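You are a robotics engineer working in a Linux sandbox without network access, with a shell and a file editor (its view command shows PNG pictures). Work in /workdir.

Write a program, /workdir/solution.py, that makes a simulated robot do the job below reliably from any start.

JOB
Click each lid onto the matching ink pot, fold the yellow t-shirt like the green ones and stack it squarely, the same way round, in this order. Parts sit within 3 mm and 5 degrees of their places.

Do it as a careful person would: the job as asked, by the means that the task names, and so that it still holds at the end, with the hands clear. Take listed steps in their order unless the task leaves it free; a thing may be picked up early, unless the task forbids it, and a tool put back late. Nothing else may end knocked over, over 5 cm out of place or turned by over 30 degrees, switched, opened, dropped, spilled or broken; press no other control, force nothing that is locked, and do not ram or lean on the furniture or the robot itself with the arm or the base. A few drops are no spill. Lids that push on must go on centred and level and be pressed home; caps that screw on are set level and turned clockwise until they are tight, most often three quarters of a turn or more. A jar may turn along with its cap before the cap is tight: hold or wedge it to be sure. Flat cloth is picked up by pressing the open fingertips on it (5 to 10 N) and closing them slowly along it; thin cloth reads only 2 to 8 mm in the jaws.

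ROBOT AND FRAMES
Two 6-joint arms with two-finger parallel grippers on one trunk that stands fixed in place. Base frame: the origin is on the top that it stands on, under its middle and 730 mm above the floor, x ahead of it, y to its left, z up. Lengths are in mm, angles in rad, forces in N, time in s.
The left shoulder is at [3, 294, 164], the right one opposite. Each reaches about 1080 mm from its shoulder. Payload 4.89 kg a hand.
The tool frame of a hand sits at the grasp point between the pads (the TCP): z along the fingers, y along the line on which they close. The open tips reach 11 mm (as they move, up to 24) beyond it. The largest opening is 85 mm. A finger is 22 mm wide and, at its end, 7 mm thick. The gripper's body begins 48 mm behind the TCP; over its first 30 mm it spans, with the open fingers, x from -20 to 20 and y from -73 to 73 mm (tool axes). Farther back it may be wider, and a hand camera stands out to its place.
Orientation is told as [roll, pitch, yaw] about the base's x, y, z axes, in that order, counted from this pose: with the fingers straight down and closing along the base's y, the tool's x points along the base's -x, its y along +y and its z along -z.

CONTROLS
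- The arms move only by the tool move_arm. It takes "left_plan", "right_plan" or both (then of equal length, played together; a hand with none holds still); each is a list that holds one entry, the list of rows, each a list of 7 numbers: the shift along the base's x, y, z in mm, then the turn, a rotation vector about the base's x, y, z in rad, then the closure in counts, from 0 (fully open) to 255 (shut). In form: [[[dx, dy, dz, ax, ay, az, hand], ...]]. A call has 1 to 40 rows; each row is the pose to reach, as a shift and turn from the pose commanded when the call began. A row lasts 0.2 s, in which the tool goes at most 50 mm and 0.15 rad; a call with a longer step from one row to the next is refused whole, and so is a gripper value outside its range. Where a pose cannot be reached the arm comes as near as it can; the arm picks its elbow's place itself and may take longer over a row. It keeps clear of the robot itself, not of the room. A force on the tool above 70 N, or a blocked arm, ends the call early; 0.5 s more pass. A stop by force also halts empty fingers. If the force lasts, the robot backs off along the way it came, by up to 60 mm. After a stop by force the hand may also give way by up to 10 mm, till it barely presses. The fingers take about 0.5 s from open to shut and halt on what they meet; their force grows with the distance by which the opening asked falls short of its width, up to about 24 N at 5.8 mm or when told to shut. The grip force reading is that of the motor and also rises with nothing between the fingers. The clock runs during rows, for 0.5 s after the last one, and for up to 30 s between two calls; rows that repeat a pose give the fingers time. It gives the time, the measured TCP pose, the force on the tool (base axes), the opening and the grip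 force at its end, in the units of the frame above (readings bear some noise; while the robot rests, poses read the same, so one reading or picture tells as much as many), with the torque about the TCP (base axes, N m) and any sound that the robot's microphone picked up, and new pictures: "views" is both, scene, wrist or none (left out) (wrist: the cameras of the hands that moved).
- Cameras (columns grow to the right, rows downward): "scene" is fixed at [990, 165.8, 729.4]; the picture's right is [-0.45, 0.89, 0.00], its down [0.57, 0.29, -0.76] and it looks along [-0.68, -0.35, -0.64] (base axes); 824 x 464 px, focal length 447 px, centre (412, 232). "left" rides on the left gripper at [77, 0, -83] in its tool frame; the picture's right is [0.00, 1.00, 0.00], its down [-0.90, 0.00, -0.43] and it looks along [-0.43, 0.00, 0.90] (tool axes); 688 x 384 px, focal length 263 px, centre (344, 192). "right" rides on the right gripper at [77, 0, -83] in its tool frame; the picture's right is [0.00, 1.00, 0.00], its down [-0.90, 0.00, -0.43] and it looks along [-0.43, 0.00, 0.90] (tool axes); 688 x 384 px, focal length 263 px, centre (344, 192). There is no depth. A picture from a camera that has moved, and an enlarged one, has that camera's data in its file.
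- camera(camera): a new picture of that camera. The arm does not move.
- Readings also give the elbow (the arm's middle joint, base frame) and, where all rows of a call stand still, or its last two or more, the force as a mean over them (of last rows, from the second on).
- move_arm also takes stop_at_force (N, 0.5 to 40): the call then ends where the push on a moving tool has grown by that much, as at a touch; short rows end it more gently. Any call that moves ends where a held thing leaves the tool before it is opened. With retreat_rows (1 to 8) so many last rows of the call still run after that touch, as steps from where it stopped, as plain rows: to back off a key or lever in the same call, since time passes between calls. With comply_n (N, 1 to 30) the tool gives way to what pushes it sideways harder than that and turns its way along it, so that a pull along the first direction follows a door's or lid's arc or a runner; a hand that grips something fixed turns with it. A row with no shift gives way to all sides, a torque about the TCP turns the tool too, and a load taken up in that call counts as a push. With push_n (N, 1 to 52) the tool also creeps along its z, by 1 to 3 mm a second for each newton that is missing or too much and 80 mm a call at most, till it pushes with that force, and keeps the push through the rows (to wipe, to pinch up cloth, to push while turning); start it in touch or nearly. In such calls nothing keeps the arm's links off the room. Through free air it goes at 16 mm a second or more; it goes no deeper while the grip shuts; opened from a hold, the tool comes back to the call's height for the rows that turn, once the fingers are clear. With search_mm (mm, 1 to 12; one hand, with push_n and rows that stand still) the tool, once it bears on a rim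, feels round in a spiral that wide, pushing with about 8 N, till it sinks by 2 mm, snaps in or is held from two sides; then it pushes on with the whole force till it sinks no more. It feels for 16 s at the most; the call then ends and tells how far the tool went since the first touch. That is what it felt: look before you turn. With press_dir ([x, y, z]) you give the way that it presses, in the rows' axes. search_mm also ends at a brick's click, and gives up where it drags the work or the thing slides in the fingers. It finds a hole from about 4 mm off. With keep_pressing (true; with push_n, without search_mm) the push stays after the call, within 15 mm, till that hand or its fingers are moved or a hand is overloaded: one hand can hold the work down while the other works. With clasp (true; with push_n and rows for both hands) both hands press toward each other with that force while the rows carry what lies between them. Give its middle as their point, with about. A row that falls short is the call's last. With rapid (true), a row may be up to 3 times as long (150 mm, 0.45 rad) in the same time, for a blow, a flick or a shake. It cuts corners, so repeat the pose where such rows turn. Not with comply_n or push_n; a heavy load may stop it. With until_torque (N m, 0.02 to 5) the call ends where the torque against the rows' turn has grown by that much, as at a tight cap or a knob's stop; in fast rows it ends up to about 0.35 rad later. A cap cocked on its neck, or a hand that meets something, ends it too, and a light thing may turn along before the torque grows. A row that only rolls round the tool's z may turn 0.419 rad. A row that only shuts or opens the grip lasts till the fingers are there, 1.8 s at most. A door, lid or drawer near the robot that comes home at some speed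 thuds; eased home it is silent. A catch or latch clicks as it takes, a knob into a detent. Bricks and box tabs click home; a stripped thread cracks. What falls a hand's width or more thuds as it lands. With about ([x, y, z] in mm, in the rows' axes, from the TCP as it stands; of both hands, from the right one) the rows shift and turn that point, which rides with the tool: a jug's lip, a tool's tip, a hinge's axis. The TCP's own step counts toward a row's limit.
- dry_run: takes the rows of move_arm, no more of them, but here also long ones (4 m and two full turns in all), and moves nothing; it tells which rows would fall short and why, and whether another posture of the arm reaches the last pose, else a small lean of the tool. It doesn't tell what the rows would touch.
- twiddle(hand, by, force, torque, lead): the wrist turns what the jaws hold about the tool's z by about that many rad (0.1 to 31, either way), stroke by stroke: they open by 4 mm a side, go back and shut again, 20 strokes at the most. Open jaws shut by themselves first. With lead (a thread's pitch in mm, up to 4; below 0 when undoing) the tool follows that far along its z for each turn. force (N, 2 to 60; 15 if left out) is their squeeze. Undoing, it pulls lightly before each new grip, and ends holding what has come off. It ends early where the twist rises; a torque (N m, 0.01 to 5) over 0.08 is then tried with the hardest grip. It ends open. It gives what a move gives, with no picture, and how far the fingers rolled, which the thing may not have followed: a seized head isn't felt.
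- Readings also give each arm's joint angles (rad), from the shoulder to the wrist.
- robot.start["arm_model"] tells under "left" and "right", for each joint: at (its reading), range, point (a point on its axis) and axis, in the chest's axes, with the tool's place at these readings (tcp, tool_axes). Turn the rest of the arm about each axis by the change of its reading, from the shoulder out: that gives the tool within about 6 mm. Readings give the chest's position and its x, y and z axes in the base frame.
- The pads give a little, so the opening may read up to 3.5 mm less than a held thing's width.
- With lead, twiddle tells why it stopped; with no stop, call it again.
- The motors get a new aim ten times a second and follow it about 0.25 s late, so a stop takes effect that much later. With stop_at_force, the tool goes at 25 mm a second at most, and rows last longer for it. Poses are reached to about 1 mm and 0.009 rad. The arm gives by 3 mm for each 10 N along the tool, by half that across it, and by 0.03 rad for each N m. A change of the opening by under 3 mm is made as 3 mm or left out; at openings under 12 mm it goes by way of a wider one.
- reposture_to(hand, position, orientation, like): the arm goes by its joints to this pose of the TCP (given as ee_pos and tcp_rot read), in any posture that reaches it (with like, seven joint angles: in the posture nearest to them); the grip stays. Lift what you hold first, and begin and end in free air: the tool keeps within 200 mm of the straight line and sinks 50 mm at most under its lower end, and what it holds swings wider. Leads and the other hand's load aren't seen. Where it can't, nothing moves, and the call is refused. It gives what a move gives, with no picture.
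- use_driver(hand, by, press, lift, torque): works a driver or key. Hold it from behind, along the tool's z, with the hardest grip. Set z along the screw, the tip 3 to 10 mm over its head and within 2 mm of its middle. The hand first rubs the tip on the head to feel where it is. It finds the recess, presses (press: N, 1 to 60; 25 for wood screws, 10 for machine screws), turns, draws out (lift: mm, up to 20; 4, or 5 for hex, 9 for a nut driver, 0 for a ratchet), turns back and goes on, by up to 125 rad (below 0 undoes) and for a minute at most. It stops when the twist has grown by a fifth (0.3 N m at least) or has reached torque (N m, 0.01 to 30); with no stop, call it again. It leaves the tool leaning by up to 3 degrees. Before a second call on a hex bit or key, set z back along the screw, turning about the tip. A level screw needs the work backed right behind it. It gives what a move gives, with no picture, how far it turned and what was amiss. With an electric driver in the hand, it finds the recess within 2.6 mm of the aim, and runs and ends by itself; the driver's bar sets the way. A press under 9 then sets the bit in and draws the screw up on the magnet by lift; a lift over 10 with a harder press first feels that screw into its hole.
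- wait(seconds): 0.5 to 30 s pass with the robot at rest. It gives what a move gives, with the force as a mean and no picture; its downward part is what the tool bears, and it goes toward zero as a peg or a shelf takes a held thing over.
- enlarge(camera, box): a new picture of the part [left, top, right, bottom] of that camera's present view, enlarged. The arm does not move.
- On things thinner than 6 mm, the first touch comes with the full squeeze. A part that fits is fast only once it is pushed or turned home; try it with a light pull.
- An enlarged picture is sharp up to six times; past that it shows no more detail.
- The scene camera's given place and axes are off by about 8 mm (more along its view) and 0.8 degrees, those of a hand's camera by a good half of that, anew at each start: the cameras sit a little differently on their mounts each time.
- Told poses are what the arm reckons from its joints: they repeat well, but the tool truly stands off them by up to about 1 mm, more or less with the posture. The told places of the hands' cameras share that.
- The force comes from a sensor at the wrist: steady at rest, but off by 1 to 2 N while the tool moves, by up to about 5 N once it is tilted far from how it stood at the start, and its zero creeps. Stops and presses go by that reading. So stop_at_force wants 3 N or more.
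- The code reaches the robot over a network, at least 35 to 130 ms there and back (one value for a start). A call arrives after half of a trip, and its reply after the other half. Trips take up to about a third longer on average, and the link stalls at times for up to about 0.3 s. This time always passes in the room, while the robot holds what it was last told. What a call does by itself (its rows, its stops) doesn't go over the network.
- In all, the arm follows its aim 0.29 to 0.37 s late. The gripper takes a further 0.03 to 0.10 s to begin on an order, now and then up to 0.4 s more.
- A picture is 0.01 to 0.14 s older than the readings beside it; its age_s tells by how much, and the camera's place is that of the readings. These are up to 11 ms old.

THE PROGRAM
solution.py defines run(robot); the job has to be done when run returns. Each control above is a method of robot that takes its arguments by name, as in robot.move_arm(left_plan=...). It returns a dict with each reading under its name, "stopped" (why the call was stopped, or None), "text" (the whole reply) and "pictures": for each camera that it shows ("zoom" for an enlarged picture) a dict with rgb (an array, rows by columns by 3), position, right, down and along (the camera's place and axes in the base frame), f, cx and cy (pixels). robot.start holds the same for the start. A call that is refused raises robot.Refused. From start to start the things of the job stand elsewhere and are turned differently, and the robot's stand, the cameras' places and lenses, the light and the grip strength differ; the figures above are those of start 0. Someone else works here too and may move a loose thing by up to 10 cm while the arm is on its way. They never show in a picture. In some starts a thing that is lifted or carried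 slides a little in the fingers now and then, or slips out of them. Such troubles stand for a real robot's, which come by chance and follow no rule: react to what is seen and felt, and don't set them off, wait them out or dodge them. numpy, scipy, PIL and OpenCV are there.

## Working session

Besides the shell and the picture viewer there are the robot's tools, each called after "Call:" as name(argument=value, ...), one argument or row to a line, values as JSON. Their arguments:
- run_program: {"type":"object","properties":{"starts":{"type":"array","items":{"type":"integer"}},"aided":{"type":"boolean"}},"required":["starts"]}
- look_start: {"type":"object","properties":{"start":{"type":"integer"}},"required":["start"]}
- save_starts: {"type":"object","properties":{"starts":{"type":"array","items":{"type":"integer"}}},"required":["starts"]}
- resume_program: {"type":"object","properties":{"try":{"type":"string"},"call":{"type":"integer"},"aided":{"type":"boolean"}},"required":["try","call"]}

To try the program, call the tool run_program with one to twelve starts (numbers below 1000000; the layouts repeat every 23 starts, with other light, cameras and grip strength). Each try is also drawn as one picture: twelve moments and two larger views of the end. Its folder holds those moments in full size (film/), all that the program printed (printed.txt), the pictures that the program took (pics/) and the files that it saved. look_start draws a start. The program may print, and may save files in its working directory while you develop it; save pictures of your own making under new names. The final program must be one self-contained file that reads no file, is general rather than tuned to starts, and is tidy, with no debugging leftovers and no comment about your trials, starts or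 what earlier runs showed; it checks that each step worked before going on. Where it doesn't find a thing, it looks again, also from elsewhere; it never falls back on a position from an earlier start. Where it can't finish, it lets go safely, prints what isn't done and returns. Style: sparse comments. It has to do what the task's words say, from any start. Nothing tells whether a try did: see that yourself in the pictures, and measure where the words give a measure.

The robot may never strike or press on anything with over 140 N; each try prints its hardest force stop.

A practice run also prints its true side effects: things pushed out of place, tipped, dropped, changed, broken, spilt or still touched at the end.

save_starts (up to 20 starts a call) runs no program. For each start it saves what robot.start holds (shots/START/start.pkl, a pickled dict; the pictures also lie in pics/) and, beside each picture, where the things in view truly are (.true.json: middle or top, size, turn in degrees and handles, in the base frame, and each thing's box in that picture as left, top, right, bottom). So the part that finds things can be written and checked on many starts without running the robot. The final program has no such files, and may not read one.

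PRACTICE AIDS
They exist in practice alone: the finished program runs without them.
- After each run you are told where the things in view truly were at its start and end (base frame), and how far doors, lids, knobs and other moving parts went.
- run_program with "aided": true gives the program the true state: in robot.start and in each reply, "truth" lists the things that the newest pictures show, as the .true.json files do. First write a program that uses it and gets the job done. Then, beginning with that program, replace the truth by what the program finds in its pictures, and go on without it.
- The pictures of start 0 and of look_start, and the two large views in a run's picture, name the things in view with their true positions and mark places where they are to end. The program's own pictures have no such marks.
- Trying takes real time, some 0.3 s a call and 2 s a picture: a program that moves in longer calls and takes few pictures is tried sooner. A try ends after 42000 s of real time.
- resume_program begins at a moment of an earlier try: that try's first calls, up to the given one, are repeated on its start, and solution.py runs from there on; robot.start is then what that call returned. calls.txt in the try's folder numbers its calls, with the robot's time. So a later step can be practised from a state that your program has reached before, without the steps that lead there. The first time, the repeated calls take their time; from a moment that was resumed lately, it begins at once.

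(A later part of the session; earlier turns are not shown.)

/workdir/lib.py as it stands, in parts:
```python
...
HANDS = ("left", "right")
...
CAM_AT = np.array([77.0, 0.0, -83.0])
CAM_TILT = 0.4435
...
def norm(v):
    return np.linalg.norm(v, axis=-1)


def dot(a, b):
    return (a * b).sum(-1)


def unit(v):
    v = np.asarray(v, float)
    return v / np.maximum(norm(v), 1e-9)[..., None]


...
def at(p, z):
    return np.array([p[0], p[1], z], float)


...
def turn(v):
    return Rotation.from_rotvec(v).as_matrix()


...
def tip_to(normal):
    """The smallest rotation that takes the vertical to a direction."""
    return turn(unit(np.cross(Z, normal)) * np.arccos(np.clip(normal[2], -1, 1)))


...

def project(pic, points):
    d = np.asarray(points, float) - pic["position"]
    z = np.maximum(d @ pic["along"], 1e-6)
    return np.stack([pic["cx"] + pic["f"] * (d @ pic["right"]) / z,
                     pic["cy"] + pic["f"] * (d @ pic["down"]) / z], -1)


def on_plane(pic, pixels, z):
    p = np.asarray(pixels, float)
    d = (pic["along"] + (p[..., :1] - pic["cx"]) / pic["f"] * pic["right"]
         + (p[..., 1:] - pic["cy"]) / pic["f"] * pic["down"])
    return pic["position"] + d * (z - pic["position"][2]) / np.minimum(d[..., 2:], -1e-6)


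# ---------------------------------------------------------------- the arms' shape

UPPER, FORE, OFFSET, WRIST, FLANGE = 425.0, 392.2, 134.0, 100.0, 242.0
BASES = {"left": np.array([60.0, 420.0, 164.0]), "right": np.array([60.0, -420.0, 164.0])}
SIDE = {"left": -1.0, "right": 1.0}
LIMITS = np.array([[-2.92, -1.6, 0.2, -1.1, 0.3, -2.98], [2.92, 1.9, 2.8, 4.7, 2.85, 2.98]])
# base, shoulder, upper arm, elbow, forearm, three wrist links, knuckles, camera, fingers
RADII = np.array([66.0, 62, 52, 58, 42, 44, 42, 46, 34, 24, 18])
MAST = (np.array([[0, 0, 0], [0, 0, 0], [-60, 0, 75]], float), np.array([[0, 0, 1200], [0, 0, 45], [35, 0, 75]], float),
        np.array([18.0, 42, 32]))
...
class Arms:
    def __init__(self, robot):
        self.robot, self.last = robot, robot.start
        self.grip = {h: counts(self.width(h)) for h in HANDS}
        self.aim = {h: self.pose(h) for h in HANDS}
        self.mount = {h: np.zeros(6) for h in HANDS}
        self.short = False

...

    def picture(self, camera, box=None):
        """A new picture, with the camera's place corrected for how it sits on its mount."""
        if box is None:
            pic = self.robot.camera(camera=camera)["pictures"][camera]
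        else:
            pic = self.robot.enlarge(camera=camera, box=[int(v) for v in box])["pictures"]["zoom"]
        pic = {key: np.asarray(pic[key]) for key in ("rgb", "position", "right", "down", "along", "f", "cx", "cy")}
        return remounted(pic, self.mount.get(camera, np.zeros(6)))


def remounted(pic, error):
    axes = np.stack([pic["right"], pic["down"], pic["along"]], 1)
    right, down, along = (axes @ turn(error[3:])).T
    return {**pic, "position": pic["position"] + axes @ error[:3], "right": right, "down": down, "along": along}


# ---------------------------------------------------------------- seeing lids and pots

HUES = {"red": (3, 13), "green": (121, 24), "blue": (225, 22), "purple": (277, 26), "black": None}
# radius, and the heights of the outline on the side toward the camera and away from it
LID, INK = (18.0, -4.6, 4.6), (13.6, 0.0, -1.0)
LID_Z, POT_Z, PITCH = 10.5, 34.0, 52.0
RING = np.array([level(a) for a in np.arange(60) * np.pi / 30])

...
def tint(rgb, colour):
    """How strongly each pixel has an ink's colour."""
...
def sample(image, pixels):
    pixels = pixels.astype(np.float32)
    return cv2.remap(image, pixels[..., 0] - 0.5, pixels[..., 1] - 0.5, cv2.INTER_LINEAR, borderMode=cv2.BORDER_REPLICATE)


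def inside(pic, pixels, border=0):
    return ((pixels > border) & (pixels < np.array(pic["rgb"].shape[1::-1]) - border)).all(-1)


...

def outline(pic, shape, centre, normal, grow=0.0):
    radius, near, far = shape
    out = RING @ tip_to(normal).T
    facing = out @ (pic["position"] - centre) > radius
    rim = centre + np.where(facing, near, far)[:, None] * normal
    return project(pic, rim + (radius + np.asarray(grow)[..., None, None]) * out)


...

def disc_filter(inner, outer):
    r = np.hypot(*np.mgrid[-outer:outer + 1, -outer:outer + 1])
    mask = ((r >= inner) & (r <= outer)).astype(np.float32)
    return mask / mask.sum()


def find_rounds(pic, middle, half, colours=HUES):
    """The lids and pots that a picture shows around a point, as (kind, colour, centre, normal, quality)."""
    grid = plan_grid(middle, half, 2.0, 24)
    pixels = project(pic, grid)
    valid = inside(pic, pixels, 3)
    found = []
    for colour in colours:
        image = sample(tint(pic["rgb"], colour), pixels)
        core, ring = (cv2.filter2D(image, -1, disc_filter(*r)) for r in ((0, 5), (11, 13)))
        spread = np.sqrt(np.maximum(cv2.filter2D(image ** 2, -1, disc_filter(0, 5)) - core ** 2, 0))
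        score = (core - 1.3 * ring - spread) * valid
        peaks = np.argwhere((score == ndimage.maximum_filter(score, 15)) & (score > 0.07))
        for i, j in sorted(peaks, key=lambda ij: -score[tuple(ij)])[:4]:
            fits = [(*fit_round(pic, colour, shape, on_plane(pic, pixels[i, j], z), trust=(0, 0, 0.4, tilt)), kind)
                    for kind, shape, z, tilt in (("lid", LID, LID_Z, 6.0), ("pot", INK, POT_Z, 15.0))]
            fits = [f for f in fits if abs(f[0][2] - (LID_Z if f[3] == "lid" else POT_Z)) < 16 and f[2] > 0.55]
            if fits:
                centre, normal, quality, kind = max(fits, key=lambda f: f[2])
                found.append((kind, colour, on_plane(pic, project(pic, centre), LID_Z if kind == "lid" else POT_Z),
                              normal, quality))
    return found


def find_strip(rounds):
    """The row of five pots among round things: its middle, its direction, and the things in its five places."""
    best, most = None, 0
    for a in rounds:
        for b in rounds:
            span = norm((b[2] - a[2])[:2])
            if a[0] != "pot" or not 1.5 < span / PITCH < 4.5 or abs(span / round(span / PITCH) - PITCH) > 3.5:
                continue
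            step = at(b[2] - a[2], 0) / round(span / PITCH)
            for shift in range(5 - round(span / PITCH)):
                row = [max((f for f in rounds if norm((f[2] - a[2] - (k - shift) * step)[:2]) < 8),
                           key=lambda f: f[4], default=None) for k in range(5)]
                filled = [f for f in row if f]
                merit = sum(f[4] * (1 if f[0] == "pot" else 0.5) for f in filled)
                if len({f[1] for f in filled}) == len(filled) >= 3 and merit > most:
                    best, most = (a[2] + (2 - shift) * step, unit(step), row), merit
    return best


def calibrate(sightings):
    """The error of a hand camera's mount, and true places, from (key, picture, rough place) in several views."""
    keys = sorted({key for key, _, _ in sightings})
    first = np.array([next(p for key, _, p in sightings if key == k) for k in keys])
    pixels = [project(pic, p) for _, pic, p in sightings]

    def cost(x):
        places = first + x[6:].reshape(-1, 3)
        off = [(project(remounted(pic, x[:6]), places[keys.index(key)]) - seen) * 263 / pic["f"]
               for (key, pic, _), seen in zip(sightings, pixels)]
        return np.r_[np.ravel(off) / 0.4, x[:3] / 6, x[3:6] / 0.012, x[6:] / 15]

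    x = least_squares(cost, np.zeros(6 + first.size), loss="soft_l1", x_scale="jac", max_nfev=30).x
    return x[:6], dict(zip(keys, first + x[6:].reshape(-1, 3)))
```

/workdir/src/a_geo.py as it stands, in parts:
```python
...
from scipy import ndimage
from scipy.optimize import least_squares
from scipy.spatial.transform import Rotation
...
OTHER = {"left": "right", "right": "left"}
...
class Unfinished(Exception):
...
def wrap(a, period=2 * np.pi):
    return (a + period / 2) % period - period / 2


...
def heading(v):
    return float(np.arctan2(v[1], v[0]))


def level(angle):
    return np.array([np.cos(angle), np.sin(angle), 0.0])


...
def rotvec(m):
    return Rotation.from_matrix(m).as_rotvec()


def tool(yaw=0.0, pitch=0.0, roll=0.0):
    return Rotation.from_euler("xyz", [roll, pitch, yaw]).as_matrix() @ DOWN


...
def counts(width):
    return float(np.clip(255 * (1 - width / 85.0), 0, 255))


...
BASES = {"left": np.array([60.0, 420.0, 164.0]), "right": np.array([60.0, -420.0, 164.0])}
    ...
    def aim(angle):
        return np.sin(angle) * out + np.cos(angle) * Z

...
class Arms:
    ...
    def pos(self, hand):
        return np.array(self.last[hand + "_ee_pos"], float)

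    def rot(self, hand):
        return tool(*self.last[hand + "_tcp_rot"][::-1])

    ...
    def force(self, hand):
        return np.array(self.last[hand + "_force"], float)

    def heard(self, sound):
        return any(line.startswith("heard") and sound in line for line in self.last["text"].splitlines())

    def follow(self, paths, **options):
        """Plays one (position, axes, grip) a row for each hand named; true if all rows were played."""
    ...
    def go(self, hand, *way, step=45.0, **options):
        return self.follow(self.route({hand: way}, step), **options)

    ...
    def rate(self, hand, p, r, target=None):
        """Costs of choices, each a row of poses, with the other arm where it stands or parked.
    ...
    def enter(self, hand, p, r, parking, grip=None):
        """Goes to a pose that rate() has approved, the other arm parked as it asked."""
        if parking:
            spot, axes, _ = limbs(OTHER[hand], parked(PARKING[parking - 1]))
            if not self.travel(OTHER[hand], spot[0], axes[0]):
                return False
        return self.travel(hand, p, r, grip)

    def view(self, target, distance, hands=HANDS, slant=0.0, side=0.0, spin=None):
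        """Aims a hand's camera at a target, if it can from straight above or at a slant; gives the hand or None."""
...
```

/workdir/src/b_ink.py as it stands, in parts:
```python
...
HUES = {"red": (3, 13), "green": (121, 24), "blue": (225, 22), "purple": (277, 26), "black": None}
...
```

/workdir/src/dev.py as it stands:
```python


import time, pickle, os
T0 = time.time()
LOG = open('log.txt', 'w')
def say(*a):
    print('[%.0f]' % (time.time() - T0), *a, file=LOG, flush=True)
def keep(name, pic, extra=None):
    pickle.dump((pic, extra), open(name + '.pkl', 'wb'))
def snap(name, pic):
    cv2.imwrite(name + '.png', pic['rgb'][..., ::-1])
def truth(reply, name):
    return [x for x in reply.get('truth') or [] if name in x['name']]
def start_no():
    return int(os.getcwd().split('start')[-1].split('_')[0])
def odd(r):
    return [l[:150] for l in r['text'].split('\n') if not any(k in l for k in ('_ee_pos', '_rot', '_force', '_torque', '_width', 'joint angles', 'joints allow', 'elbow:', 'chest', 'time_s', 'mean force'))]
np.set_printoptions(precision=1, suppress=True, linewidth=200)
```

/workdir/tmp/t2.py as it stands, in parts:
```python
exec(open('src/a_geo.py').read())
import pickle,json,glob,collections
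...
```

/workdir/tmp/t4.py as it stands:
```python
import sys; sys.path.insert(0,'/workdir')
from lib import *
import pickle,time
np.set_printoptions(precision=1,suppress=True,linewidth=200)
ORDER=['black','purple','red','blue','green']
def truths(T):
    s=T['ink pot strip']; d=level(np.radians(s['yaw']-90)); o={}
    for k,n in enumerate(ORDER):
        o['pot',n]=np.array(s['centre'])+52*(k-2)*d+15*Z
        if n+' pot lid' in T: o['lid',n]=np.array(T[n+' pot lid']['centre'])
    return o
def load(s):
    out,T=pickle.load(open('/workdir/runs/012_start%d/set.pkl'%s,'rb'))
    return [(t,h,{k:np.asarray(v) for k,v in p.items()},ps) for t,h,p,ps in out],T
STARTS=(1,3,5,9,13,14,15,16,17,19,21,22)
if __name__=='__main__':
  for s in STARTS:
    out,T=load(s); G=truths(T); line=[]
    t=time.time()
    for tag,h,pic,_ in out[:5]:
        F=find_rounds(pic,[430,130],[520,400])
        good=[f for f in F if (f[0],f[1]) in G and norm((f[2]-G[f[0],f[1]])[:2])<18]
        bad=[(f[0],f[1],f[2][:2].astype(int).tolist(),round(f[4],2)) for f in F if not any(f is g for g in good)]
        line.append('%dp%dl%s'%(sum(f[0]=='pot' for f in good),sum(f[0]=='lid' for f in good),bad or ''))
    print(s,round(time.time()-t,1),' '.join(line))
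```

```bash
cd /workdir && python3 - <<'EOF'
s=open('src/a_geo.py').read()
a=s.index('def project'); b=s.index('# ---------------------------------------------------------------- the arms')
s=s[:a]+'''def project(pic, points):
    d = np.asarray(points, float) - pic["position"]
    u = np.stack([d @ pic["right"], d @ pic["down"]], -1) / np.maximum(d @ pic["along"], 1e-3)[..., None]
    return pic["f"] * u * (1 + pic["bend"] * np.minimum(dot(u, u), 3))[..., None] + [pic["cx"], pic["cy"]]


def on_plane(pic, pixels, z):
    u = seen = (np.asarray(pixels, float) - [pic["cx"], pic["cy"]]) / pic["f"]
    for _ in range(3):
        u = seen / (1 + pic["bend"] * np.minimum(dot(u, u), 3))[..., None]
    d = pic["along"] + u[..., :1] * pic["right"] + u[..., 1:] * pic["down"]
    return pic["position"] + d * (z - pic["position"][2]) / np.minimum(d[..., 2:], -1e-6)


def corrected(pic, error):
    """A picture's camera data, put right for how the camera sits on its mount and for its lens."""
    axes = np.stack([pic["right"], pic["down"], pic["along"]], 1)
    right, down, along = (axes @ turn(error[3:6])).T
    return {**pic, "position": pic["position"] + axes @ error[:3], "right": right, "down": down, "along": along,
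            "f": pic["f"] * (1 + error[6]), "bend": pic.get("bend", 0.0) + error[7]}


'''+s[b:]
a=s.index('    def picture(')
s=s[:a]+'''    def picture(self, camera, box=None):
        if box is None:
            pic = self.robot.camera(camera=camera)["pictures"][camera]
        else:
            pic = self.robot.enlarge(camera=camera, box=[int(v) for v in box])["pictures"]["zoom"]
        return corrected(pic, self.mount[camera])

    def close_up(self, hand, target, half):
        """An enlarged picture of what lies within some mm of a point."""
        p, r = self.pose(hand)
        lens = {"position": p + r @ CAM_AT, "right": r[:, 1], "along": r @ [-np.sin(CAM_TILT), 0, np.cos(CAM_TILT)],
                "down": r @ [-np.cos(CAM_TILT), 0, -np.sin(CAM_TILT)], "f": 263.0, "cx": 344.0, "cy": 192.0}
        lens = corrected(lens, self.mount[hand])
        size = np.clip(263 * half / max((target - lens["position"]) @ lens["along"], 50), 32, 192) * np.array([688 / 384, 1])
        middle = np.clip(project(lens, target), size, [688, 384] - size)
        return self.picture(hand, np.round([*(middle - size), *(middle + size)]))
'''
s=s.replace("self.mount = {h: np.zeros(6) for h in HANDS}","self.mount = {camera: np.zeros(8) for camera in (*HANDS, \"scene\")}")
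open('src/a_geo.py','w').write(s)

s=open('src/b_ink.py').read()
s=s.replace('''# radius, and the heights of the outline on the side toward the camera and away from it
LID, INK = (18.0, -4.6, 4.6), (13.6, 0.0, -1.0)
LID_Z, POT_Z, PITCH = 10.5, 34.0, 52.0
''','''# a lid is told by its top face, a pot by the inner edge of its rim
RADIUS, HEIGHT = {"lid": 17.7, "pot": 13.9}, {"lid": 15.5, "pot": 35.0}
PITCH = 52.0
''')
a=s.index('def outline'); b=s.index('def disc_filter')
s=s[:a]+'''def circle(pic, radius, centre, normal):
    return project(pic, centre + np.asarray(radius)[..., None, None] * (RING @ tip_to(normal).T))


def fit_round(pics, kind, colour, centre, normal=Z, trust=(0.1, 2.0), use=True, reach=7.0):
    """Fits a lid's top or a pot's rim to edges in pictures; gives its centre, its normal and the share of edge found.

    trust weighs the first guess: its height by the mm and its tilt by the rad."""
    images = [tint(pic["rgb"], colour) if kind == "lid" else -0.4 * np.log(pic["rgb"].min(-1).astype(np.float32) + 25)
              for pic in pics]
    frame, radius, column = tip_to(normal), RADIUS[kind], np.arange(len(RING))
    x = np.zeros(5)

    def pose(x):
        return centre + x[:3], frame @ unit([x[3], x[4], 1.0])

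    def trace(pic, image, width):
        grow, step = np.linspace(-width, width, 41, retstep=True)
        pixels = circle(pic, radius + grow, *pose(x))
        span = (pixels[-1] - pixels[0]) / (2 * width)
        blur = max(0.3, 0.7 / norm(span).mean()) / step
        drop = -2.5 * blur * ndimage.gaussian_filter1d(sample(image, pixels), blur, axis=0, order=1, mode="nearest")
        if (kind, colour) == ("lid", "black"):
            drop = np.maximum(drop, -0.6 * drop)
        best = np.clip((drop * np.exp(-(grow[:, None] / (1.3 * width)) ** 2)).argmax(0), 1, 39)
        before, peak, after = (drop[best + k, column] for k in (-1, 0, 1))
        shift = np.clip((before - after) / np.minimum(2 * (before + after - 2 * peak), -1e-6), -0.5, 0.5)
        edge = pixels[best, column] + step * shift[:, None] * span
        return edge, span, np.clip(peak / 0.08, 0, 1) * (inside(pic, edge, 2) & use)

    def misfit(x):
        return dot(np.array([circle(pic, radius, *pose(x)) for pic in pics]) - edges, spans) / dot(spans, spans)

    def cost(x):
        soft = 0.12 * width + 0.15 / norm(spans)
        off = misfit(x)
        return np.r_[(weights * np.sign(off) * soft * np.sqrt(np.log1p((off / soft) ** 2))).ravel(),
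                     0.01 * x[:2], trust[0] * x[2], trust[1] * x[3:]]

    for width in (reach, reach / 2, 1.6):
        edges, spans, weights = map(np.array, zip(*[trace(pic, image, width) for pic, image in zip(pics, images)]))
        x = least_squares(cost, x, x_scale=[1, 1, 1, 0.05, 0.05], max_nfev=25).x
    found = (np.abs(misfit(x)) < 0.3 + 0.35 / norm(spans)) & (weights > 0.5)
    return (*pose(x), found.sum(1).min() / np.broadcast_to(use, len(RING)).sum())


'''+s[b:]
a=s.index('            fits = [(*fit_round'); b=s.index('def find_strip')
s=s[:a]+'''            fits = [(*fit_round([pic], kind, colour, on_plane(pic, pixels[i, j], z), trust=(0.3, 5.0)), kind)
                    for kind, z in HEIGHT.items()]
            fits = [f for f in fits if abs(f[0][2] - HEIGHT[f[3]]) < 16 and f[2] > 0.6]
            if fits:
                centre, normal, quality, kind = max(fits, key=lambda f: f[2])
                found.append((kind, colour, on_plane(pic, project(pic, centre), HEIGHT[kind]), normal, quality))
    return found


'''+s[b:]
a=s.index('def calibrate')
s=s[:a]+'''def calibrate(sightings, order):
    """The error of a hand's camera, and true places, from (key, picture, rough place) in several views."""
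    keys = sorted({key for key, _, _ in sightings})
    first = np.array([next(p for key, _, p in sightings if key == k) for k in keys])
    pixels = [project(pic, p) for _, pic, p in sightings]
    pots = [(order.index(colour), i) for i, (kind, colour) in enumerate(keys) if kind == "pot"]

    def cost(x):
        places = first + x[8:].reshape(-1, 3)
        off = [(project(corrected(pic, x[:8]), places[keys.index(key)]) - seen) * 263 / pic["f"]
               for (key, pic, _), seen in zip(sightings, pixels)]
        spacing = [norm(places[i] - places[j]) - PITCH * (b - a) for a, i in pots for b, j in pots if a < b]
        return np.r_[np.ravel(off) / 0.25, np.array(spacing) / 0.5, x[:8] / [5, 5, 5, 0.01, 0.01, 0.01, 0.02, 0.04], x[8:] / 15]

    x = least_squares(cost, np.zeros(8 + first.size), loss="soft_l1", x_scale="jac", max_nfev=30).x
    return x[:8], dict(zip(keys, first + x[8:].reshape(-1, 3)))
'''
open('src/b_ink.py','w').write(s)
EOF
cat src/a_geo.py src/b_ink.py > lib.py; cd tmp; sed -i "s/{k:np.asarray(v) for k,v in p.items()}/corrected(p,np.zeros(8))/; s/np.array(T\[n+' pot lid'\]\['centre'\])/np.array(T[n+' pot lid']['centre'])+5*Z/" t4.py; cat > t5.py <<'EOF'
from t4 import *
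EL=[];EP=[]
for s in STARTS:
    out,T=load(s); G=truths(T)
    st=find_strip(find_rounds(out[0][2],[430,130],[520,400]))
    S=[]
    for tag,h,pic,_ in out[1:5]:
        for f in find_rounds(pic,G['pot','red'],[300,300]):
            if (f[0],f[1]) in G and norm((f[2]-G[f[0],f[1]])[:2])<18 and f[4]>0.7: S.append(((f[0],f[1]),pic,f[2]))
    e,P=calibrate(S,ORDER)
    d=np.array([P[k]-G[k] for k in P if k[0]=='pot'])
    line=''
    for tag,h,pic,_ in out[5:]:
        if h!='left': continue
        pic=corrected(pic,e)
        if tag[:3]=='lid':
            n=tag[4:]; g=G['lid',n]; c,nn,q=fit_round([pic],'lid',n,at(g,15.5)+[2,-2,0]); tl=np.degrees(np.arccos(nn[2]))
            EL.append([*(c-g-5*(nn-Z)),tl-T[n+' pot lid']['tilt'],q]); line+=' %s%.0f/%d(%.2f)'%(n[:3],tl,T[n+' pot lid']['tilt'],q)
        else:
            n=ORDER[int(tag[4:])+2]; g=G['pot',n]; c,nn,q=fit_round([pic],'pot',n,at(g,35)+[2,-2,0]); tl=np.degrees(np.arccos(nn[2]))
            EP.append([*(c-g-15*(nn-Z)*(T['ink pot strip']['tilt']>0)),tl-T['ink pot strip']['tilt'],q]); line+=' P%.0f/%d(%.2f)'%(tl,T['ink pot strip']['tilt'],q)
    print(s,len(S),st and sum(f is not None for f in st[2]),e[:3],e[6:]*100,d.mean(0),line)
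np.set_printoptions(precision=2)
for E in (EL,EP):
    E=np.array(E); E=E[E[:,4]>0.6]; print(len(E),E.mean(0),E.std(0),np.abs(E-E.mean(0)).max(0))
EOF
python3 t5.py
```

```text
1 32 5 [-1.1  1.1  9.5] [-0.7  1.3] [-0.2 -0.4 -0.1]  bla0/0(0.92) pur0/0(0.97) red0/0(0.95) blu0/0(0.98) gre0/15(0.38) P0/0(0.90) P0/0(0.92) P0/0(0.90)
3 22 5 [6.9 5.8 8.5] [0.6 1. ] [-0.4  0.4 -0.2]  bla0/0(1.00) pur0/0(1.00) red0/0(0.98) blu0/0(1.00) gre0/0(1.00) P0/3(0.97) P0/3(1.00) P0/3(0.98)
5 26 5 [ 1.4 -1.5  3.3] [ 0.  -0.3] [ 0.3 -0.6  0.4]  bla0/0(0.82) red0/12(0.45) blu0/0(0.82) gre0/0(0.77) P0/4(0.85) P0/4(0.73) P0/4(0.97)
9 32 5 [-0.  -1.6  3.1] [-0.2 -1.7] [-0.5 -0.5 -1. ]  bla0/0(0.83) pur0/0(0.98) red0/0(1.00) blu0/14(0.23) gre0/0(0.98) P0/0(1.00) P0/0(1.00) P0/0(1.00)
13 19 None [-2.8  1.   0.6] [0.7 0.7] [-0.1 -1.8 -2.2]  bla0/0(1.00) pur0/0(1.00) red0/0(1.00) blu0/13(0.73) gre0/0(1.00) P0/8(0.65) P0/8(0.68) P0/8(0.70)
14 14 3 [ 7.3  2.1 -0.9] [-1.3  0.1] nan  bla0/0(0.83) pur0/0(0.85) red0/13(0.50) blu0/0(0.88) gre0/0(0.82) P0/6(0.78) P0/6(0.73) P0/6(0.75)
15 36 3 [ 4.1 -2.6  1.5] [0.1 1.5] [ 0.4 -0.5 -0.2]  bla0/0(1.00) red0/14(0.45) blu0/0(1.00) gre0/0(1.00) P0/0(0.78) P0/0(0.80) P0/0(0.85)
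16 30 5 [ 2.6 -1.1  0.6] [-0.2  0.5] [ 0.3  0.2 -0.4]  bla0/0(0.70) pur0/0(0.93) red0/14(0.53) blu0/14(0.57) gre0/0(0.87) P0/0(0.93) P0/0(0.83) P0/0(0.90)
17 31 5 [ 1.5  1.  -4.6] [ 0.1 -0.2] [ 0.3  0.7 -0.3]  bla0/18(0.50) pur0/0(0.97) red0/18(0.53) blu0/0(1.00) gre0/16(0.55) P0/0(1.00) P0/0(1.00) P0/0(1.00)
19 29 5 [0.7 1.7 7.6] [-0.2  2.8] [-0.2  0.9  0.4]  bla0/12(0.52) pur0/0(0.92) red0/13(0.60) blu0/14(0.55) gre0/13(0.38) P0/0(0.88) P0/0(0.90) P0/0(0.90)
21 18 5 [1.8 0.2 1.1] [-0.1  1.2] [ 1.5  0.2 -7.3]  bla0/0(0.90) pur0/0(0.90) red0/18(0.45) blu0/18(0.65) gre0/16(0.50) P0/0(0.92) P0/0(0.92) P0/0(0.97)
22 31 5 [-1.9  3.3  4.2] [0.2 1.1] [ 0.6  1.  -0.4]  bla0/0(0.90) pur0/0(0.90) red0/0(0.90) blu0/16(0.45) gre0/17(0.38) P0/0(0.87) P0/0(0.87) P0/0(0.88)
40 [-0.98 -0.22  1.62 -0.78  0.92] [1.59 0.94 1.94 3.42 0.09] [ 4.65  1.71  3.98 17.23  0.27]
36 [ 0.94 -0.5  -2.11 -1.75  0.88] [1.45 1.26 2.68 2.71 0.1 ] [3.18 3.17 7.28 6.25 0.23]/workdir/tmp/t5.py:22: RuntimeWarning: Mean of empty slice.
  print(s,len(S),st and sum(f is not None for f in st[2]),e[:3],e[6:]*100,d.mean(0),line)
numpy/_core/_methods.py:144: RuntimeWarning: invalid value encountered in scalar divide
  ret = ret.dtype.type(ret / rcount)
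```

```bash
cd /workdir && python3 - <<'EOF'
s=open('src/a_geo.py').read()
s=s.replace("""    return turn(unit(np.cross(Z, normal)) * np.arccos(np.clip(normal[2], -1, 1)))
""","""    x, y, z = normal
    return np.array([[1 - x * x / (1 + z), -x * y / (1 + z), x], [-x * y / (1 + z), 1 - y * y / (1 + z), y], [-x, -y, z]])
""")
open('src/a_geo.py','w').write(s)
EOF
cat src/a_geo.py src/b_ink.py > lib.py; cd tmp; time python3 t5.py
```

```text
1 35 5 [-0.8  0.9  6.5] [0.5 1.2] [-0.2 -0.4 -0. ]  bla1/0(0.92) pur1/0(0.95) red1/0(0.93) blu0/0(0.97) gre13/15(0.93) P1/0(0.92) P2/0(0.93) P2/0(0.92)
3 30 5 [ 7.5  5.5 10.4] [-0.5  3.2] [-0.3  0.4 -0.2]  bla1/0(1.00) pur1/0(1.00) red0/0(0.98) blu0/0(1.00) gre1/0(1.00) P4/3(0.98) P3/3(1.00) P3/3(1.00)
5 39 5 [ 1.1 -0.4  1.9] [0.7 0.7] [ 0.4 -0.7 -0.4]  bla3/0(0.87) red14/12(0.92) blu17/0(0.83) gre4/0(0.85) P8/4(0.98) P4/4(0.80) P4/4(0.93)
9 35 5 [ 0.8 -1.7  1.9] [-0.1  0. ] [-0.4 -0.5 -1. ]  bla2/0(0.93) pur1/0(1.00) red0/0(1.00) blu14/14(1.00) gre1/0(0.98) P0/0(1.00) P0/0(1.00) P0/0(1.00)
13 32 None [-0.7  1.5  1. ] [0.1 0.2] [-0.1 -2.4 -1.3]  bla1/0(1.00) pur1/0(1.00) red1/0(1.00) blu1/13(0.72) gre1/0(1.00) P8/8(1.00) P8/8(1.00) P8/8(1.00)
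14 31 3 [ 6.5  0.  -7.9] [-0.6  2.1] [ 1.  -1.3  0. ]  bla3/0(0.90) pur1/0(0.85) red12/13(0.93) blu1/0(0.88) gre4/0(0.88) P10/6(0.93) P10/6(0.92) P10/6(0.93)
15 37 3 [ 4.1 -2.7  1.2] [0.3 0.6] [ 0.4 -0.4 -0.2]  bla0/0(1.00) red19/14(0.85) blu1/0(1.00) gre2/0(0.98) P1/0(0.77) P1/0(0.80) P1/0(0.83)
16 32 5 [ 2.5 -0.5 -0.3] [0.3 0.4] [ 0.4  0.2 -0.6]  bla18/0(0.83) pur2/0(0.95) red19/14(0.80) blu15/14(0.97) gre2/0(0.92) P0/0(0.93) P0/0(0.83) P0/0(0.90)
17 35 5 [ 1.5  1.6 -4.4] [ 0.  -0.9] [ 0.5  0.6 -0.5]  bla12/18(0.85) pur1/0(0.98) red12/18(0.90) blu15/0(0.83) gre11/16(0.68) P1/0(1.00) P1/0(1.00) P0/0(1.00)
19 32 5 [0.  1.3 8. ] [-0.1  0.4] [-0.2  0.9  0.5]  bla11/12(0.82) pur1/0(0.90) red11/13(0.97) blu5/14(0.60) gre12/13(0.95) P1/0(0.90) P1/0(0.92) P1/0(0.92)
21 34 5 [ 0.8  1.4 -3.9] [ 0.  -0.3] [ 0.9 -0.  -1.1]  bla1/0(0.93) pur1/0(0.90) red14/18(0.87) blu4/18(0.65) gre12/16(0.83) P1/0(0.95) P1/0(0.93) P1/0(0.95)
22 36 5 [-1.2  3.4  2.2] [0.9 1.8] [ 0.6  1.1 -0.5]  bla1/0(0.88) pur0/0(0.88) red0/0(0.87) blu13/16(0.72) gre15/17(0.93) P2/0(0.92) P2/0(0.92) P2/0(0.95)
57 [-1.69 -0.19  2.93  0.7   0.91] [1.1  0.76 1.32 5.   0.08] [ 3.17  1.76  3.5  17.54  0.26]
36 [ 0.64  0.06 -1.29  1.06  0.94] [0.75 0.85 1.87 1.28 0.06] [1.88 1.94 4.42 3.33 0.17]
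real	1m8.178s
user	1m6.564s
sys	0m0.808s
```

```bash
cd /workdir && sed -i 's/RADIUS, HEIGHT = {"lid": 17.7, "pot": 13.9}/RADIUS, HEIGHT = {"lid": 18.0, "pot": 13.8}/' src/b_ink.py && cat > src/c_lids.py <<'EOF'


# ---------------------------------------------------------------- closing the pots

TIP_HOLDING, TIP_SHUT = 23.4, 24.3
PITCHES = (0.0, 0.25, 0.5, 0.75)
SURVEY = ((430, 130), (200, 200), (660, 100), (400, -150), (400, 400), (150, 50))


def lid_grasp(top, normal, yaw, pitch):
    """The pose that holds a lid by its sides; a leaning hand takes it with the pads' lower corners."""
    r = tip_to(normal) @ tool(yaw, pitch)
    inset = 8 * min(1, pitch / 0.6)
    return top + normal * (-8.5 + (11 - inset) * np.sin(pitch)) - TIP_HOLDING * r[:, 2] + inset * r[:, 0], r


def hover(p, r):
    return p - 80 * r[:, 2] - 8 * r[:, 0]


class Pots:
    def __init__(self, arms):
        self.arms = arms
        self.pots, self.lids, self.order, self.closed = {}, {}, [], set()

    def along(self):
        return unit(self.pots[self.order[-1]] - self.pots[self.order[0]])

    def off_strip(self, p):
        d = (p - self.pots[self.order[2]])[..., :2]
        along = unit(self.along()[:2])
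        return norm(d - np.clip(dot(d, along), -110, 110)[..., None] * along)

    def note_lids(self, rounds):
        for _, colour, centre, _, quality in sorted(rounds, key=lambda f: (f[0] == "lid", f[4])):
            if quality > 0.7 and colour not in self.closed and 25 < self.off_strip(centre) < 450:
                self.lids[colour] = at(centre, HEIGHT["lid"])

    def study(self, hand, middle, along):
        """Looks at the strip from several sides, which also tells the error of the hand's camera."""
        places = middle + PITCH * np.arange(-2, 3)[:, None] * along
        spin = heading(middle - BASES[hand])
        votes, seen, rounds, views = np.zeros((5, 5)), [], [], 0
        for slant, side, extra in ((0.1, 0, 0), (0.45, -2.1, -1.2), (0.45, 0, 0), (0.45, 2.1, 1.2), (0.5, 3.1, 0), (0.3, 1, -0.6)):
            if views >= 4 and np.sum(votes.max(1) > 1.4) == 5:
                break
            if not self.arms.view(middle, 300, (hand,), slant, spin + side, spin + extra):
                continue
            pic = self.arms.picture(hand)
            found = [f for f in find_rounds(pic, middle, (300, 300)) if f[4] > 0.7]
            pots = [(norm(places - f[2]).argmin(), f) for f in found if f[0] == "pot" and norm(places - f[2]).min() < 20]
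            for k, f in pots:
                votes[k, list(HUES).index(f[1])] += f[4]
            seen += [(f[:2], pic, f[2]) for f in found]
            rounds += found
            views += len(pots) >= 2
        ranks = linear_sum_assignment(-votes)
        if views < 3 or np.sum(votes[ranks] > 0) < 4:
            return False
        self.order = [list(HUES)[k] for k in ranks[1]]
        self.pots = dict(zip(self.order, places))
        self.note_lids(rounds)
        known = {"pot": self.pots, "lid": self.lids}
        seen = [s for s in seen if s[0][1] in known[s[0][0]] and norm(s[2] - known[s[0][0]][s[0][1]]) < 20]
        error, true = calibrate(seen, self.order)
        self.arms.mount[hand] = self.arms.mount[hand] + error
        keys = [key for key, _, _ in seen]
        sure = [k for k, colour in enumerate(self.order) if keys.count(("pot", colour)) > 1]
        if len(sure) < 3:
            return False
        step, first = np.polyfit(sure, [true["pot", self.order[k]] for k in sure], 1)
        self.pots = {colour: first + k * step for k, colour in enumerate(self.order)}
        say('study', hand, views, len(seen), error[:3], error[6:] * 100, self.order, first, step, self.lids)  # dev
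        return True

    def survey(self):
        for spot in SURVEY * 2:
            hand = self.arms.view(at(spot, 20), 480)
            strip = hand and find_strip(find_rounds(self.arms.picture(hand), spot, (450, 450)))
            if strip and self.study("left", *strip[:2]):
                self.study("right", self.pots[self.order[2]], self.along())
                return
        raise Unfinished("the ink pots were not found")

    def follow_strip(self, hands):
        """Finds the strip again, with or without lids on it."""
        for distance, slant, side in ((330, 0.2, 0), (330, 0.45, 2), (450, 0.45, -2)):
            middle = self.pots[self.order[2]]
            hand = self.arms.view(middle, distance, hands, slant, side)
            if not hand:
                continue
            pic = self.arms.picture(hand)
            rounds = [(self.order.index(f[1]), on_plane(pic, project(pic, f[2]), middle[2] + 2 * (f[0] == "lid")))
                      for f in find_rounds(pic, middle, (280, 280)) if (f[0] == "lid") == (f[1] in self.closed)]
            lines = [(p - i * (q - p) / (j - i), (q - p) / (j - i)) for i, p in rounds for j, q in rounds
                     if i < j and abs(norm(q - p) / (j - i) - PITCH) < 3]
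            support = [len({k for k, p in rounds if norm(first + k * step - p) < 5}) for first, step in lines]
            if support and max(support) >= 3:
                first, step = lines[int(np.argmax(support))]
                self.pots = {colour: at(first + k * step, middle[2]) for k, colour in enumerate(self.order)}
                return

    def sight_lid(self, colour):
        """A close picture of a lid, looked for where it was last seen and then all round."""
        middle = self.pots[self.order[2]]
        around = [middle + 170 * level(heading(self.along()) + a) for a in (1.2, 2.0, -1.2, -2.0, 0, 3.1)]
        spots = [(self.lids[colour], 300)] if colour in self.lids else []
        for k, (spot, distance) in enumerate(spots + [(p, 350) for p in around] + [(at(p, 10), 450) for p in SURVEY]):
            hand = self.arms.view(spot, distance, HANDS, 0.5, heading(spot - BASES["left"]) + 2.4 * k - 1)
            if not hand:
                continue
            pic = self.arms.picture(hand)
            rounds = find_rounds(pic, spot, (distance, distance))
            self.note_lids([f for f in rounds if f[1] != colour and f[0] == "lid" and f[4] > 0.8])
            guesses = [f[2] for f in sorted(rounds, key=lambda f: -f[4]) if f[1] == colour and self.off_strip(f[2]) > 25]
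            for guess in guesses[:2] + [spot][:len(spots) > k]:
                close = self.arms.close_up(hand, guess, 40)
                top, normal, quality = fit_round([close], "lid", colour, on_plane(pic, project(pic, guess), 15))
                say('sight', colour, hand, top, np.degrees(np.arccos(normal[2])), quality)  # dev
                snap('sight_%s_%d' % (colour, self.arms.last['time_s']), close)  # dev
                if quality > 0.6 and 2 < top[2] < 26:
                    self.lids[colour] = top
                    return close, top, normal
        self.lids.pop(colour, None)
        return None

    def finger_room(self, colour, p, r):
        corners = np.array([p + r @ [x, s * y, z] for x in (-11, 0, 11) for s in (-1, 1) for y, z in ((26, 21), (34, 21), (40, 0))])
        others = [norm((corners - top)[:, :2]).min() - 18 for c, top in self.lids.items() if c != colour]
        return min(self.off_strip(corners).min() - 20, 5 * corners[:, 2].min(), *others)

    def set_downs(self, hand, top, normal, pitch, yaws):
        """The best way to bring a held lid to a place: its cost, the yaw and the other arm's parking."""
        poses = [lid_grasp(top, normal, yaw, pitch) for yaw, _ in yaws]
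        cost, parking = self.arms.rate(hand, np.array([[hover(p, r), p] for p, r in poses]), np.array([[r] for _, r in poses]))
        cost = cost + [extra for _, extra in yaws]
        return cost.min(), yaws[cost.argmin()][0], parking[cost.argmin()]

    def pot_yaws(self):
        return [(heading(self.along()) + flip + off, 2 * off ** 2) for flip in (0, np.pi) for off in (0, -0.3, 0.3, -0.6, 0.6)]

    def choose_grasp(self, colour, top, normal):
        """Hand, yaw, pitch and parking for a lid, and a spot to pass it on at where that hand cannot reach its pot."""
        yaws = np.arange(24) * np.pi / 12
        middle = self.pots[self.order[2]]
        halfway = at(middle + 150 * unit(at([450, -150] - middle[:2], 0)), 11)
        choices = []
        for hand in HANDS:
            for pitch in PITCHES:
                poses = [lid_grasp(top, normal, yaw, pitch) for yaw in yaws]
                cost, parking = self.arms.rate(hand, np.array([[hover(p, r), p] for p, r in poses]),
                                               np.array([[r] for _, r in poses]))
                spare = np.array([self.finger_room(colour, p, r) for p, r in poses])
                cost = cost + (np.maximum(8 - spare, 0) / 5) ** 2 + 3 * pitch + 0.5 * (hand == "right")
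                cost += 40 * (np.cos(yaws) * normal[1] - np.sin(yaws) * normal[0]) ** 2
                cost += 0.15 * np.abs(wrap(yaws - heading(self.along()), np.pi))
                k = cost.argmin()
                if np.isfinite(cost[k]):
                    direct = self.set_downs(hand, self.pots[colour] + 3 * Z, Z, pitch, self.pot_yaws())[0]
                    choices.append((cost[k] + min(direct, 8), hand, yaws[k], pitch, parking[k], direct > 8))
        if not choices:
            return None
        best = min(choices)
        return (*best[1:5], halfway if best[5] else None)

    def holding(self, hand):
        return 31 < self.arms.width(hand) < 41

    def pick(self, colour):
        arms = self.arms
        sight = self.sight_lid(colour)
        choice = sight and self.choose_grasp(colour, *sight[1:])
        if not choice:
            return None
        close, top, normal = sight
        hand, yaw, pitch, parking, halfway = choice
        p, r = lid_grasp(top, normal, yaw, pitch)
        if not arms.enter(hand, hover(p, r), r, parking, counts(52)):
            return None
        second = arms.close_up(hand, top, 32)
        top, normal, quality = fit_round([close, second], "lid", colour, top, normal, (0.03, 0.5))
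        say('pick', colour, hand, np.degrees([yaw, pitch]), halfway, top, np.degrees(np.arccos(normal[2])), quality)  # dev
        snap('pick_%s_%d' % (colour, arms.last['time_s']), second)  # dev
        if quality < 0.45:
            return None
        normal = normal if normal[2] < np.cos(0.09) else Z
        p, r = lid_grasp(top, normal, yaw, pitch)
        arms.go(hand, (p + 22 * normal, r))
        if arms.go(hand, (p, r), step=6, stop_at_force=6) or norm(arms.pos(hand) - p) < 5:
            arms.go(hand, (arms.aim[hand][0] + bool(arms.last["stopped"]) * 2 * Z, r), (None, r, 255))
        arms.go(hand, (p + 25 * normal, r), (hover(p, r) + 5 * Z, r), step=25)
        say('picked', arms.width(hand), odd(arms.last))  # dev
        if not self.holding(hand):
            arms.go(hand, (None, None, counts(52)))
            return None
        del self.lids[colour]
        return hand, pitch, r.T @ (top - p), r.T @ normal, halfway

    def set_aside(self, colour, hand, pitch, spot):
        arms = self.arms
        _, yaw, parking = self.set_downs(hand, spot, Z, pitch, [(a, 0) for a in np.arange(12) * np.pi / 6])
        p, r = lid_grasp(spot, Z, yaw, pitch)
        if arms.enter(hand, hover(p, r), r, parking):
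            arms.go(hand, (p + 15 * Z, r))
            arms.go(hand, (p - 6 * Z, r), step=3, stop_at_force=3)
            arms.go(hand, (None, r, counts(52)), (hover(p, r), r))
        self.lids[colour] = spot

    def seat(self, colour, hand, pitch, held, facing):
        """Sets a held lid on its pot, and lets go only if it has sunk over the neck; gives its top and normal."""
        arms = self.arms
        normal = Z
        for attempt in range(5):
            yaws = self.pot_yaws()
            _, yaw, parking = self.set_downs(hand, self.pots[colour] + 3 * Z, normal, pitch, yaws if attempt < 2 else yaws[attempt::2])
            p, r = lid_grasp(self.pots[colour] + 3 * Z, normal, yaw, pitch)
            arms.enter(hand, hover(p, r), r, parking)
            if not self.holding(hand):
                return None
            tcp, axes = arms.pose(hand)
            pic = arms.close_up(hand, (self.pots[colour] + tcp + axes @ held) / 2, 42)
            rim, tilt, quality = fit_round([pic], "pot", colour, self.pots[colour], normal, (0.3, 2.0))
            top, up, sure = fit_round([pic], "lid", colour, tcp + axes @ held, axes @ facing, (0.3, 3.0))
            say('seat', colour, rim - self.pots[colour], np.degrees(np.arccos(tilt[2])), quality, axes.T @ (top - tcp) - held, np.degrees(np.arccos(up @ axes @ facing)), sure)  # dev
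            snap('seat_%s_%d' % (colour, arms.last['time_s']), pic)  # dev
            if quality < 0.6 or abs(rim[2] - self.pots[colour][2]) > 8:
                self.follow_strip((hand,))
                continue
            if sure > 0.6:
                held, facing = axes.T @ (top - tcp), axes.T @ up
            shift = at(rim - self.pots[colour], 0)
            self.pots = {c: place + shift for c, place in self.pots.items()}
            self.pots[colour], normal = rim, tilt if tilt[2] < np.cos(0.05) else Z
            r = tip_to(normal) @ tool(yaw, pitch)
            skew = np.cross(r @ facing, normal)
            r = turn(skew * (norm(skew) > 0.08)) @ r
            p = rim + 3 * normal - r @ held
            arms.go(hand, (p + 20 * normal, r), (p + 13 * normal, r), (p + 13 * normal, r))
            p = p - np.cross(normal, np.cross(arms.pos(hand) + arms.rot(hand) @ held - rim, normal)).clip(-1.5, 1.5)
            arms.go(hand, (p + 11 * normal, r), (p - 9 * normal, r), step=2, stop_at_force=3.5)
            touched, self.snapped = bool(arms.last["stopped"]), arms.heard("snap")
            height = (arms.pos(hand) - p) @ normal
            say('touch', colour, touched, height, arms.pos(hand) - p, odd(arms.last))  # dev
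            if touched and 3.5 < height < 10 and self.holding(hand):
                arms.follow({hand: [(*arms.aim[hand], 255)] * 3}, push_n=5, search_mm=4, press_dir=(-normal).tolist())
                self.snapped |= arms.heard("snap")
                height = (arms.pos(hand) - p) @ normal
                say('search', height, odd(arms.last))  # dev
            if touched and height <= 3.5 and self.holding(hand):
                top = arms.pos(hand) + arms.rot(hand) @ held
                arms.go(hand, (None, None, counts(48)), (None, None), (arms.aim[hand][0] + 30 * normal,))
                return top, normal
            arms.go(hand, (p + 40 * normal, r))
        if self.holding(hand):
            middle = self.pots[self.order[2]]
            self.set_aside(colour, hand, pitch, at(middle + 100 * unit(at([450, -150] - middle[:2], 0)), 11))
        return None

    def press(self, colour, top, normal, hands):
        """Presses a seated lid with the shut fingertips till it clicks."""
        arms = self.arms
        shapes = [(yaw, pitch) for pitch in (0.0, 0.15, 0.3, 0.5) for yaw in np.arange(24) * np.pi / 12]
        r = np.array([tip_to(normal) @ tool(*shape) for shape in shapes])
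        pitches = np.array(shapes)[:, 1]
        p = top - TIP_SHUT * r[..., 2] + 11 * (pitches > 0)[:, None] * r[..., 0]
        choices = []
        for rank, hand in enumerate(hands):
            cost, parking = arms.rate(hand, np.stack([p + 25 * normal, p], 1), r[:, None])
            cost = cost + 4 * pitches + (pitches > 0) + rank
            choices.append((cost.min(), hand, cost.argmin(), parking[cost.argmin()]))
        _, hand, k, parking = min(choices)
        p, r = p[k], r[k]
        if hand != hands[0] or parking or norm(rotvec(r @ arms.rot(hand).T)) > 0.6:
            arms.go(hands[0], (arms.pos(hands[0]) + 50 * Z,))
            if not arms.enter(hand, p + 60 * normal, r, parking, 255):
                return False
        arms.go(hand, (p + 20 * normal, r, 255), (p + 7 * normal, r))
        arms.go(hand, (p - 8 * normal, r), step=2, stop_at_force=4)
        if arms.last["stopped"]:
            for push in (26, 38, 50, 52):
                arms.follow({hand: [(*arms.aim[hand], 255)] * 6}, push_n=push, press_dir=(-normal).tolist())
                self.snapped |= arms.heard("snap")
                say('press', colour, hand, np.degrees(pitches[k]), push, arms.pos(hand) - p, arms.force(hand), odd(arms.last))  # dev
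                if self.snapped:
                    break
        arms.go(hand, (p + 5 * normal, r), (p + 70 * normal, r), step=25)
        return self.snapped

    def close(self, colour):
        for _ in range(6):
            grasp = self.pick(colour)
            if not grasp:
                continue
            hand, pitch, held, facing, halfway = grasp
            if halfway is not None:
                self.set_aside(colour, hand, pitch, halfway)
                continue
            seated = self.seat(colour, hand, pitch, held, facing)
            if seated:
                self.closed.add(colour)
                if self.press(colour, *seated, (hand, OTHER[hand])):
                    return True
                self.follow_strip(HANDS)
                return self.press(colour, self.pots[colour] + 3 * Z, seated[1], (hand, OTHER[hand]))
        return False


def close_pots(arms):
    """Clicks the lids on; gives the colours that are not done."""
    pots = Pots(arms)
    pots.survey()
    return [colour for colour in pots.order if not pots.close(colour)]
EOF
sed -i 's/^from scipy.optimize import least_squares/from scipy.optimize import least_squares, linear_sum_assignment/' src/a_geo.py
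cat > src/l4.py <<'EOF'
def run(robot):
    A = Arms(robot)
    print('left', close_pots(A))
EOF
cat src/a_geo.py src/b_ink.py src/c_lids.py src/dev.py src/l4.py > solution.py; python3 -m pyflakes solution.py 2>/dev/null | head; python3 -c "import ast;ast.parse(open('solution.py').read())"
```

```text
(no output)
```

Call:
run_program(
  starts=[13,15,17],
)

```text
start 13: the program ran to its end; ended at 268 s after 120 calls; force stops 0; side effects: none; picture: runs/013_start13/film.png
truly, at the start (base frame, mm): ink pot strip middle [527.0, 63.0, 21.0], turned 80.0 degrees; green pot lid middle [478.0, 179.0, 11.0], turned 126.0 degrees; blue pot lid middle [725.0, 151.0, 9.0], turned 110.0 degrees; red pot lid middle [410.0, 188.0, 11.0], turned -160.0 degrees; purple pot lid middle [644.0, 187.0, 11.0], turned -167.0 degrees; black pot lid middle [570.0, 181.0, 11.0], turned -73.0 degrees; yellow t-shirt middle [301.0, -618.0, 33.0], its own corners (two of the hem, then the upper outer ends) [[252.0, -607.0, 1.0], [317.0, -603.0, 1.0], [383.0, -591.0, 1.0], [241.0, -663.0, 1.0]], the middle of its top edge [343.0, -610.0, 40.0], 18% lying open; folded green t-shirt middle [610.0, -588.0, 31.0], turned 94.0 degrees; inking mat middle [560.0, 142.0, 3.0], turned 90.0 degrees; folded green t-shirt middle [609.0, -594.0, 10.0], turned 92.0 degrees
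truly, at the end (base frame, mm): ink pot strip middle [529.0, 75.0, 21.0], turned 81.0 degrees; green pot lid middle [632.0, 60.0, 33.0], turned 131.0 degrees; blue pot lid middle [580.0, 67.0, 33.0], turned 99.0 degrees; red pot lid middle [529.0, 75.0, 33.0], turned 97.0 degrees; purple pot lid middle [478.0, 83.0, 33.0], turned 66.0 degrees; black pot lid middle [426.0, 90.0, 33.0], turned -9.0 degrees; yellow t-shirt middle [301.0, -618.0, 33.0], its own corners (two of the hem, then the upper outer ends) [[252.0, -607.0, 1.0], [317.0, -603.0, 1.0], [383.0, -591.0, 1.0], [241.0, -663.0, 1.0]], the middle of its top edge [343.0, -610.0, 40.0], 18% lying open; inking mat middle [562.0, 142.0, 3.0], turned 91.0 degrees
left []

start 15: the program ran to its end; ended at 293 s after 161 calls; force stops 0; side effects: none; picture: runs/013_start15/film.png
truly, at the start (base frame, mm): ink pot strip middle [112.0, 166.0, 21.0], turned 147.0 degrees; green pot lid middle [27.0, 272.0, 11.0], turned 141.0 degrees; blue pot lid middle [205.0, 402.0, 11.0], turned 142.0 degrees; red pot lid middle [-32.0, 202.0, 9.0], turned 62.0 degrees; purple pot lid middle [212.0, 312.0, 11.0], turned 51.0 degrees; black pot lid middle [96.0, 303.0, 11.0], turned 131.0 degrees; yellow t-shirt middle [479.0, -420.0, 33.0], its own corners (two of the hem, then the upper outer ends) [[442.0, -453.0, 1.0], [477.0, -398.0, 1.0], [507.0, -338.0, 1.0], [480.0, -495.0, 1.0]], the middle of its top edge [498.0, -381.0, 39.0], 18% lying open; folded green t-shirt middle [684.0, -250.0, 31.0], turned 136.0 degrees; folded green t-shirt middle [687.0, -251.0, 10.0], turned 133.0 degrees
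truly, at the end (base frame, mm): ink pot strip middle [117.0, 161.0, 21.0], turned 143.0 degrees; green pot lid middle [182.0, 242.0, 35.0], turned 155.0 degrees; blue pot lid middle [150.0, 201.0, 34.0], turned 67.0 degrees; red pot lid middle [-31.0, 203.0, 10.0], turned 61.0 degrees; purple pot lid middle [86.0, 119.0, 31.0], turned -177.0 degrees; black pot lid middle [96.0, 303.0, 11.0], turned 131.0 degrees; yellow t-shirt middle [479.0, -420.0, 33.0], its own corners (two of the hem, then the upper outer ends) [[442.0, -453.0, 1.0], [477.0, -398.0, 1.0], [507.0, -338.0, 1.0], [480.0, -495.0, 1.0]], the middle of its top edge [498.0, -381.0, 39.0], 18% lying open; inking mat middle [124.0, 272.0, 3.0], turned 131.0 degrees
left ['black', 'red']

start 17: the program ran to its end; ended at 1328 s after 780 calls; force stops 0; side effects: none; picture: runs/013_start17/film.png
truly, at the start (base frame, mm): ink pot strip middle [608.0, 71.0, 21.0], turned 74.0 degrees; green pot lid middle [576.0, 208.0, 10.0], turned 67.0 degrees; blue pot lid middle [753.0, 117.0, 11.0], turned 74.0 degrees; red pot lid middle [515.0, 224.0, 10.0], turned 174.0 degrees; purple pot lid middle [692.0, 134.0, 11.0], turned 74.0 degrees; black pot lid middle [641.0, 187.0, 10.0], turned -6.0 degrees; yellow t-shirt middle [347.0, -614.0, 33.0], its own corners (two of the hem, then the upper outer ends) [[298.0, -603.0, 1.0], [363.0, -599.0, 1.0], [430.0, -588.0, 1.0], [287.0, -659.0, 1.0]], the middle of its top edge [389.0, -606.0, 40.0], 18% lying open; inking mat middle [620.0, 112.0, 3.0], turned 74.0 degrees; folded green t-shirt middle [663.0, -640.0, 31.0], turned 89.0 degrees; folded green t-shirt middle [664.0, -641.0, 10.0], turned 86.0 degrees
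truly, at the end (base frame, mm): ink pot strip middle [624.0, 117.0, 25.0], turned -117.0 degrees; green pot lid middle [547.0, -14.0, 5.0], turned 41.0 degrees; blue pot lid middle [468.0, -22.0, 5.0], turned -121.0 degrees; red pot lid middle [728.0, -15.0, 8.0], turned -25.0 degrees; purple pot lid middle [672.0, 412.0, 5.0], turned -148.0 degrees; yellow t-shirt middle [347.0, -614.0, 33.0], its own corners (two of the hem, then the upper outer ends) [[298.0, -603.0, 1.0], [363.0, -599.0, 1.0], [430.0, -588.0, 1.0], [287.0, -659.0, 1.0]], the middle of its top edge [389.0, -606.0, 40.0], 18% lying open; inking mat middle [618.0, 113.0, 3.0], turned 73.0 degrees
left ['purple', 'red', 'blue', 'green']
```

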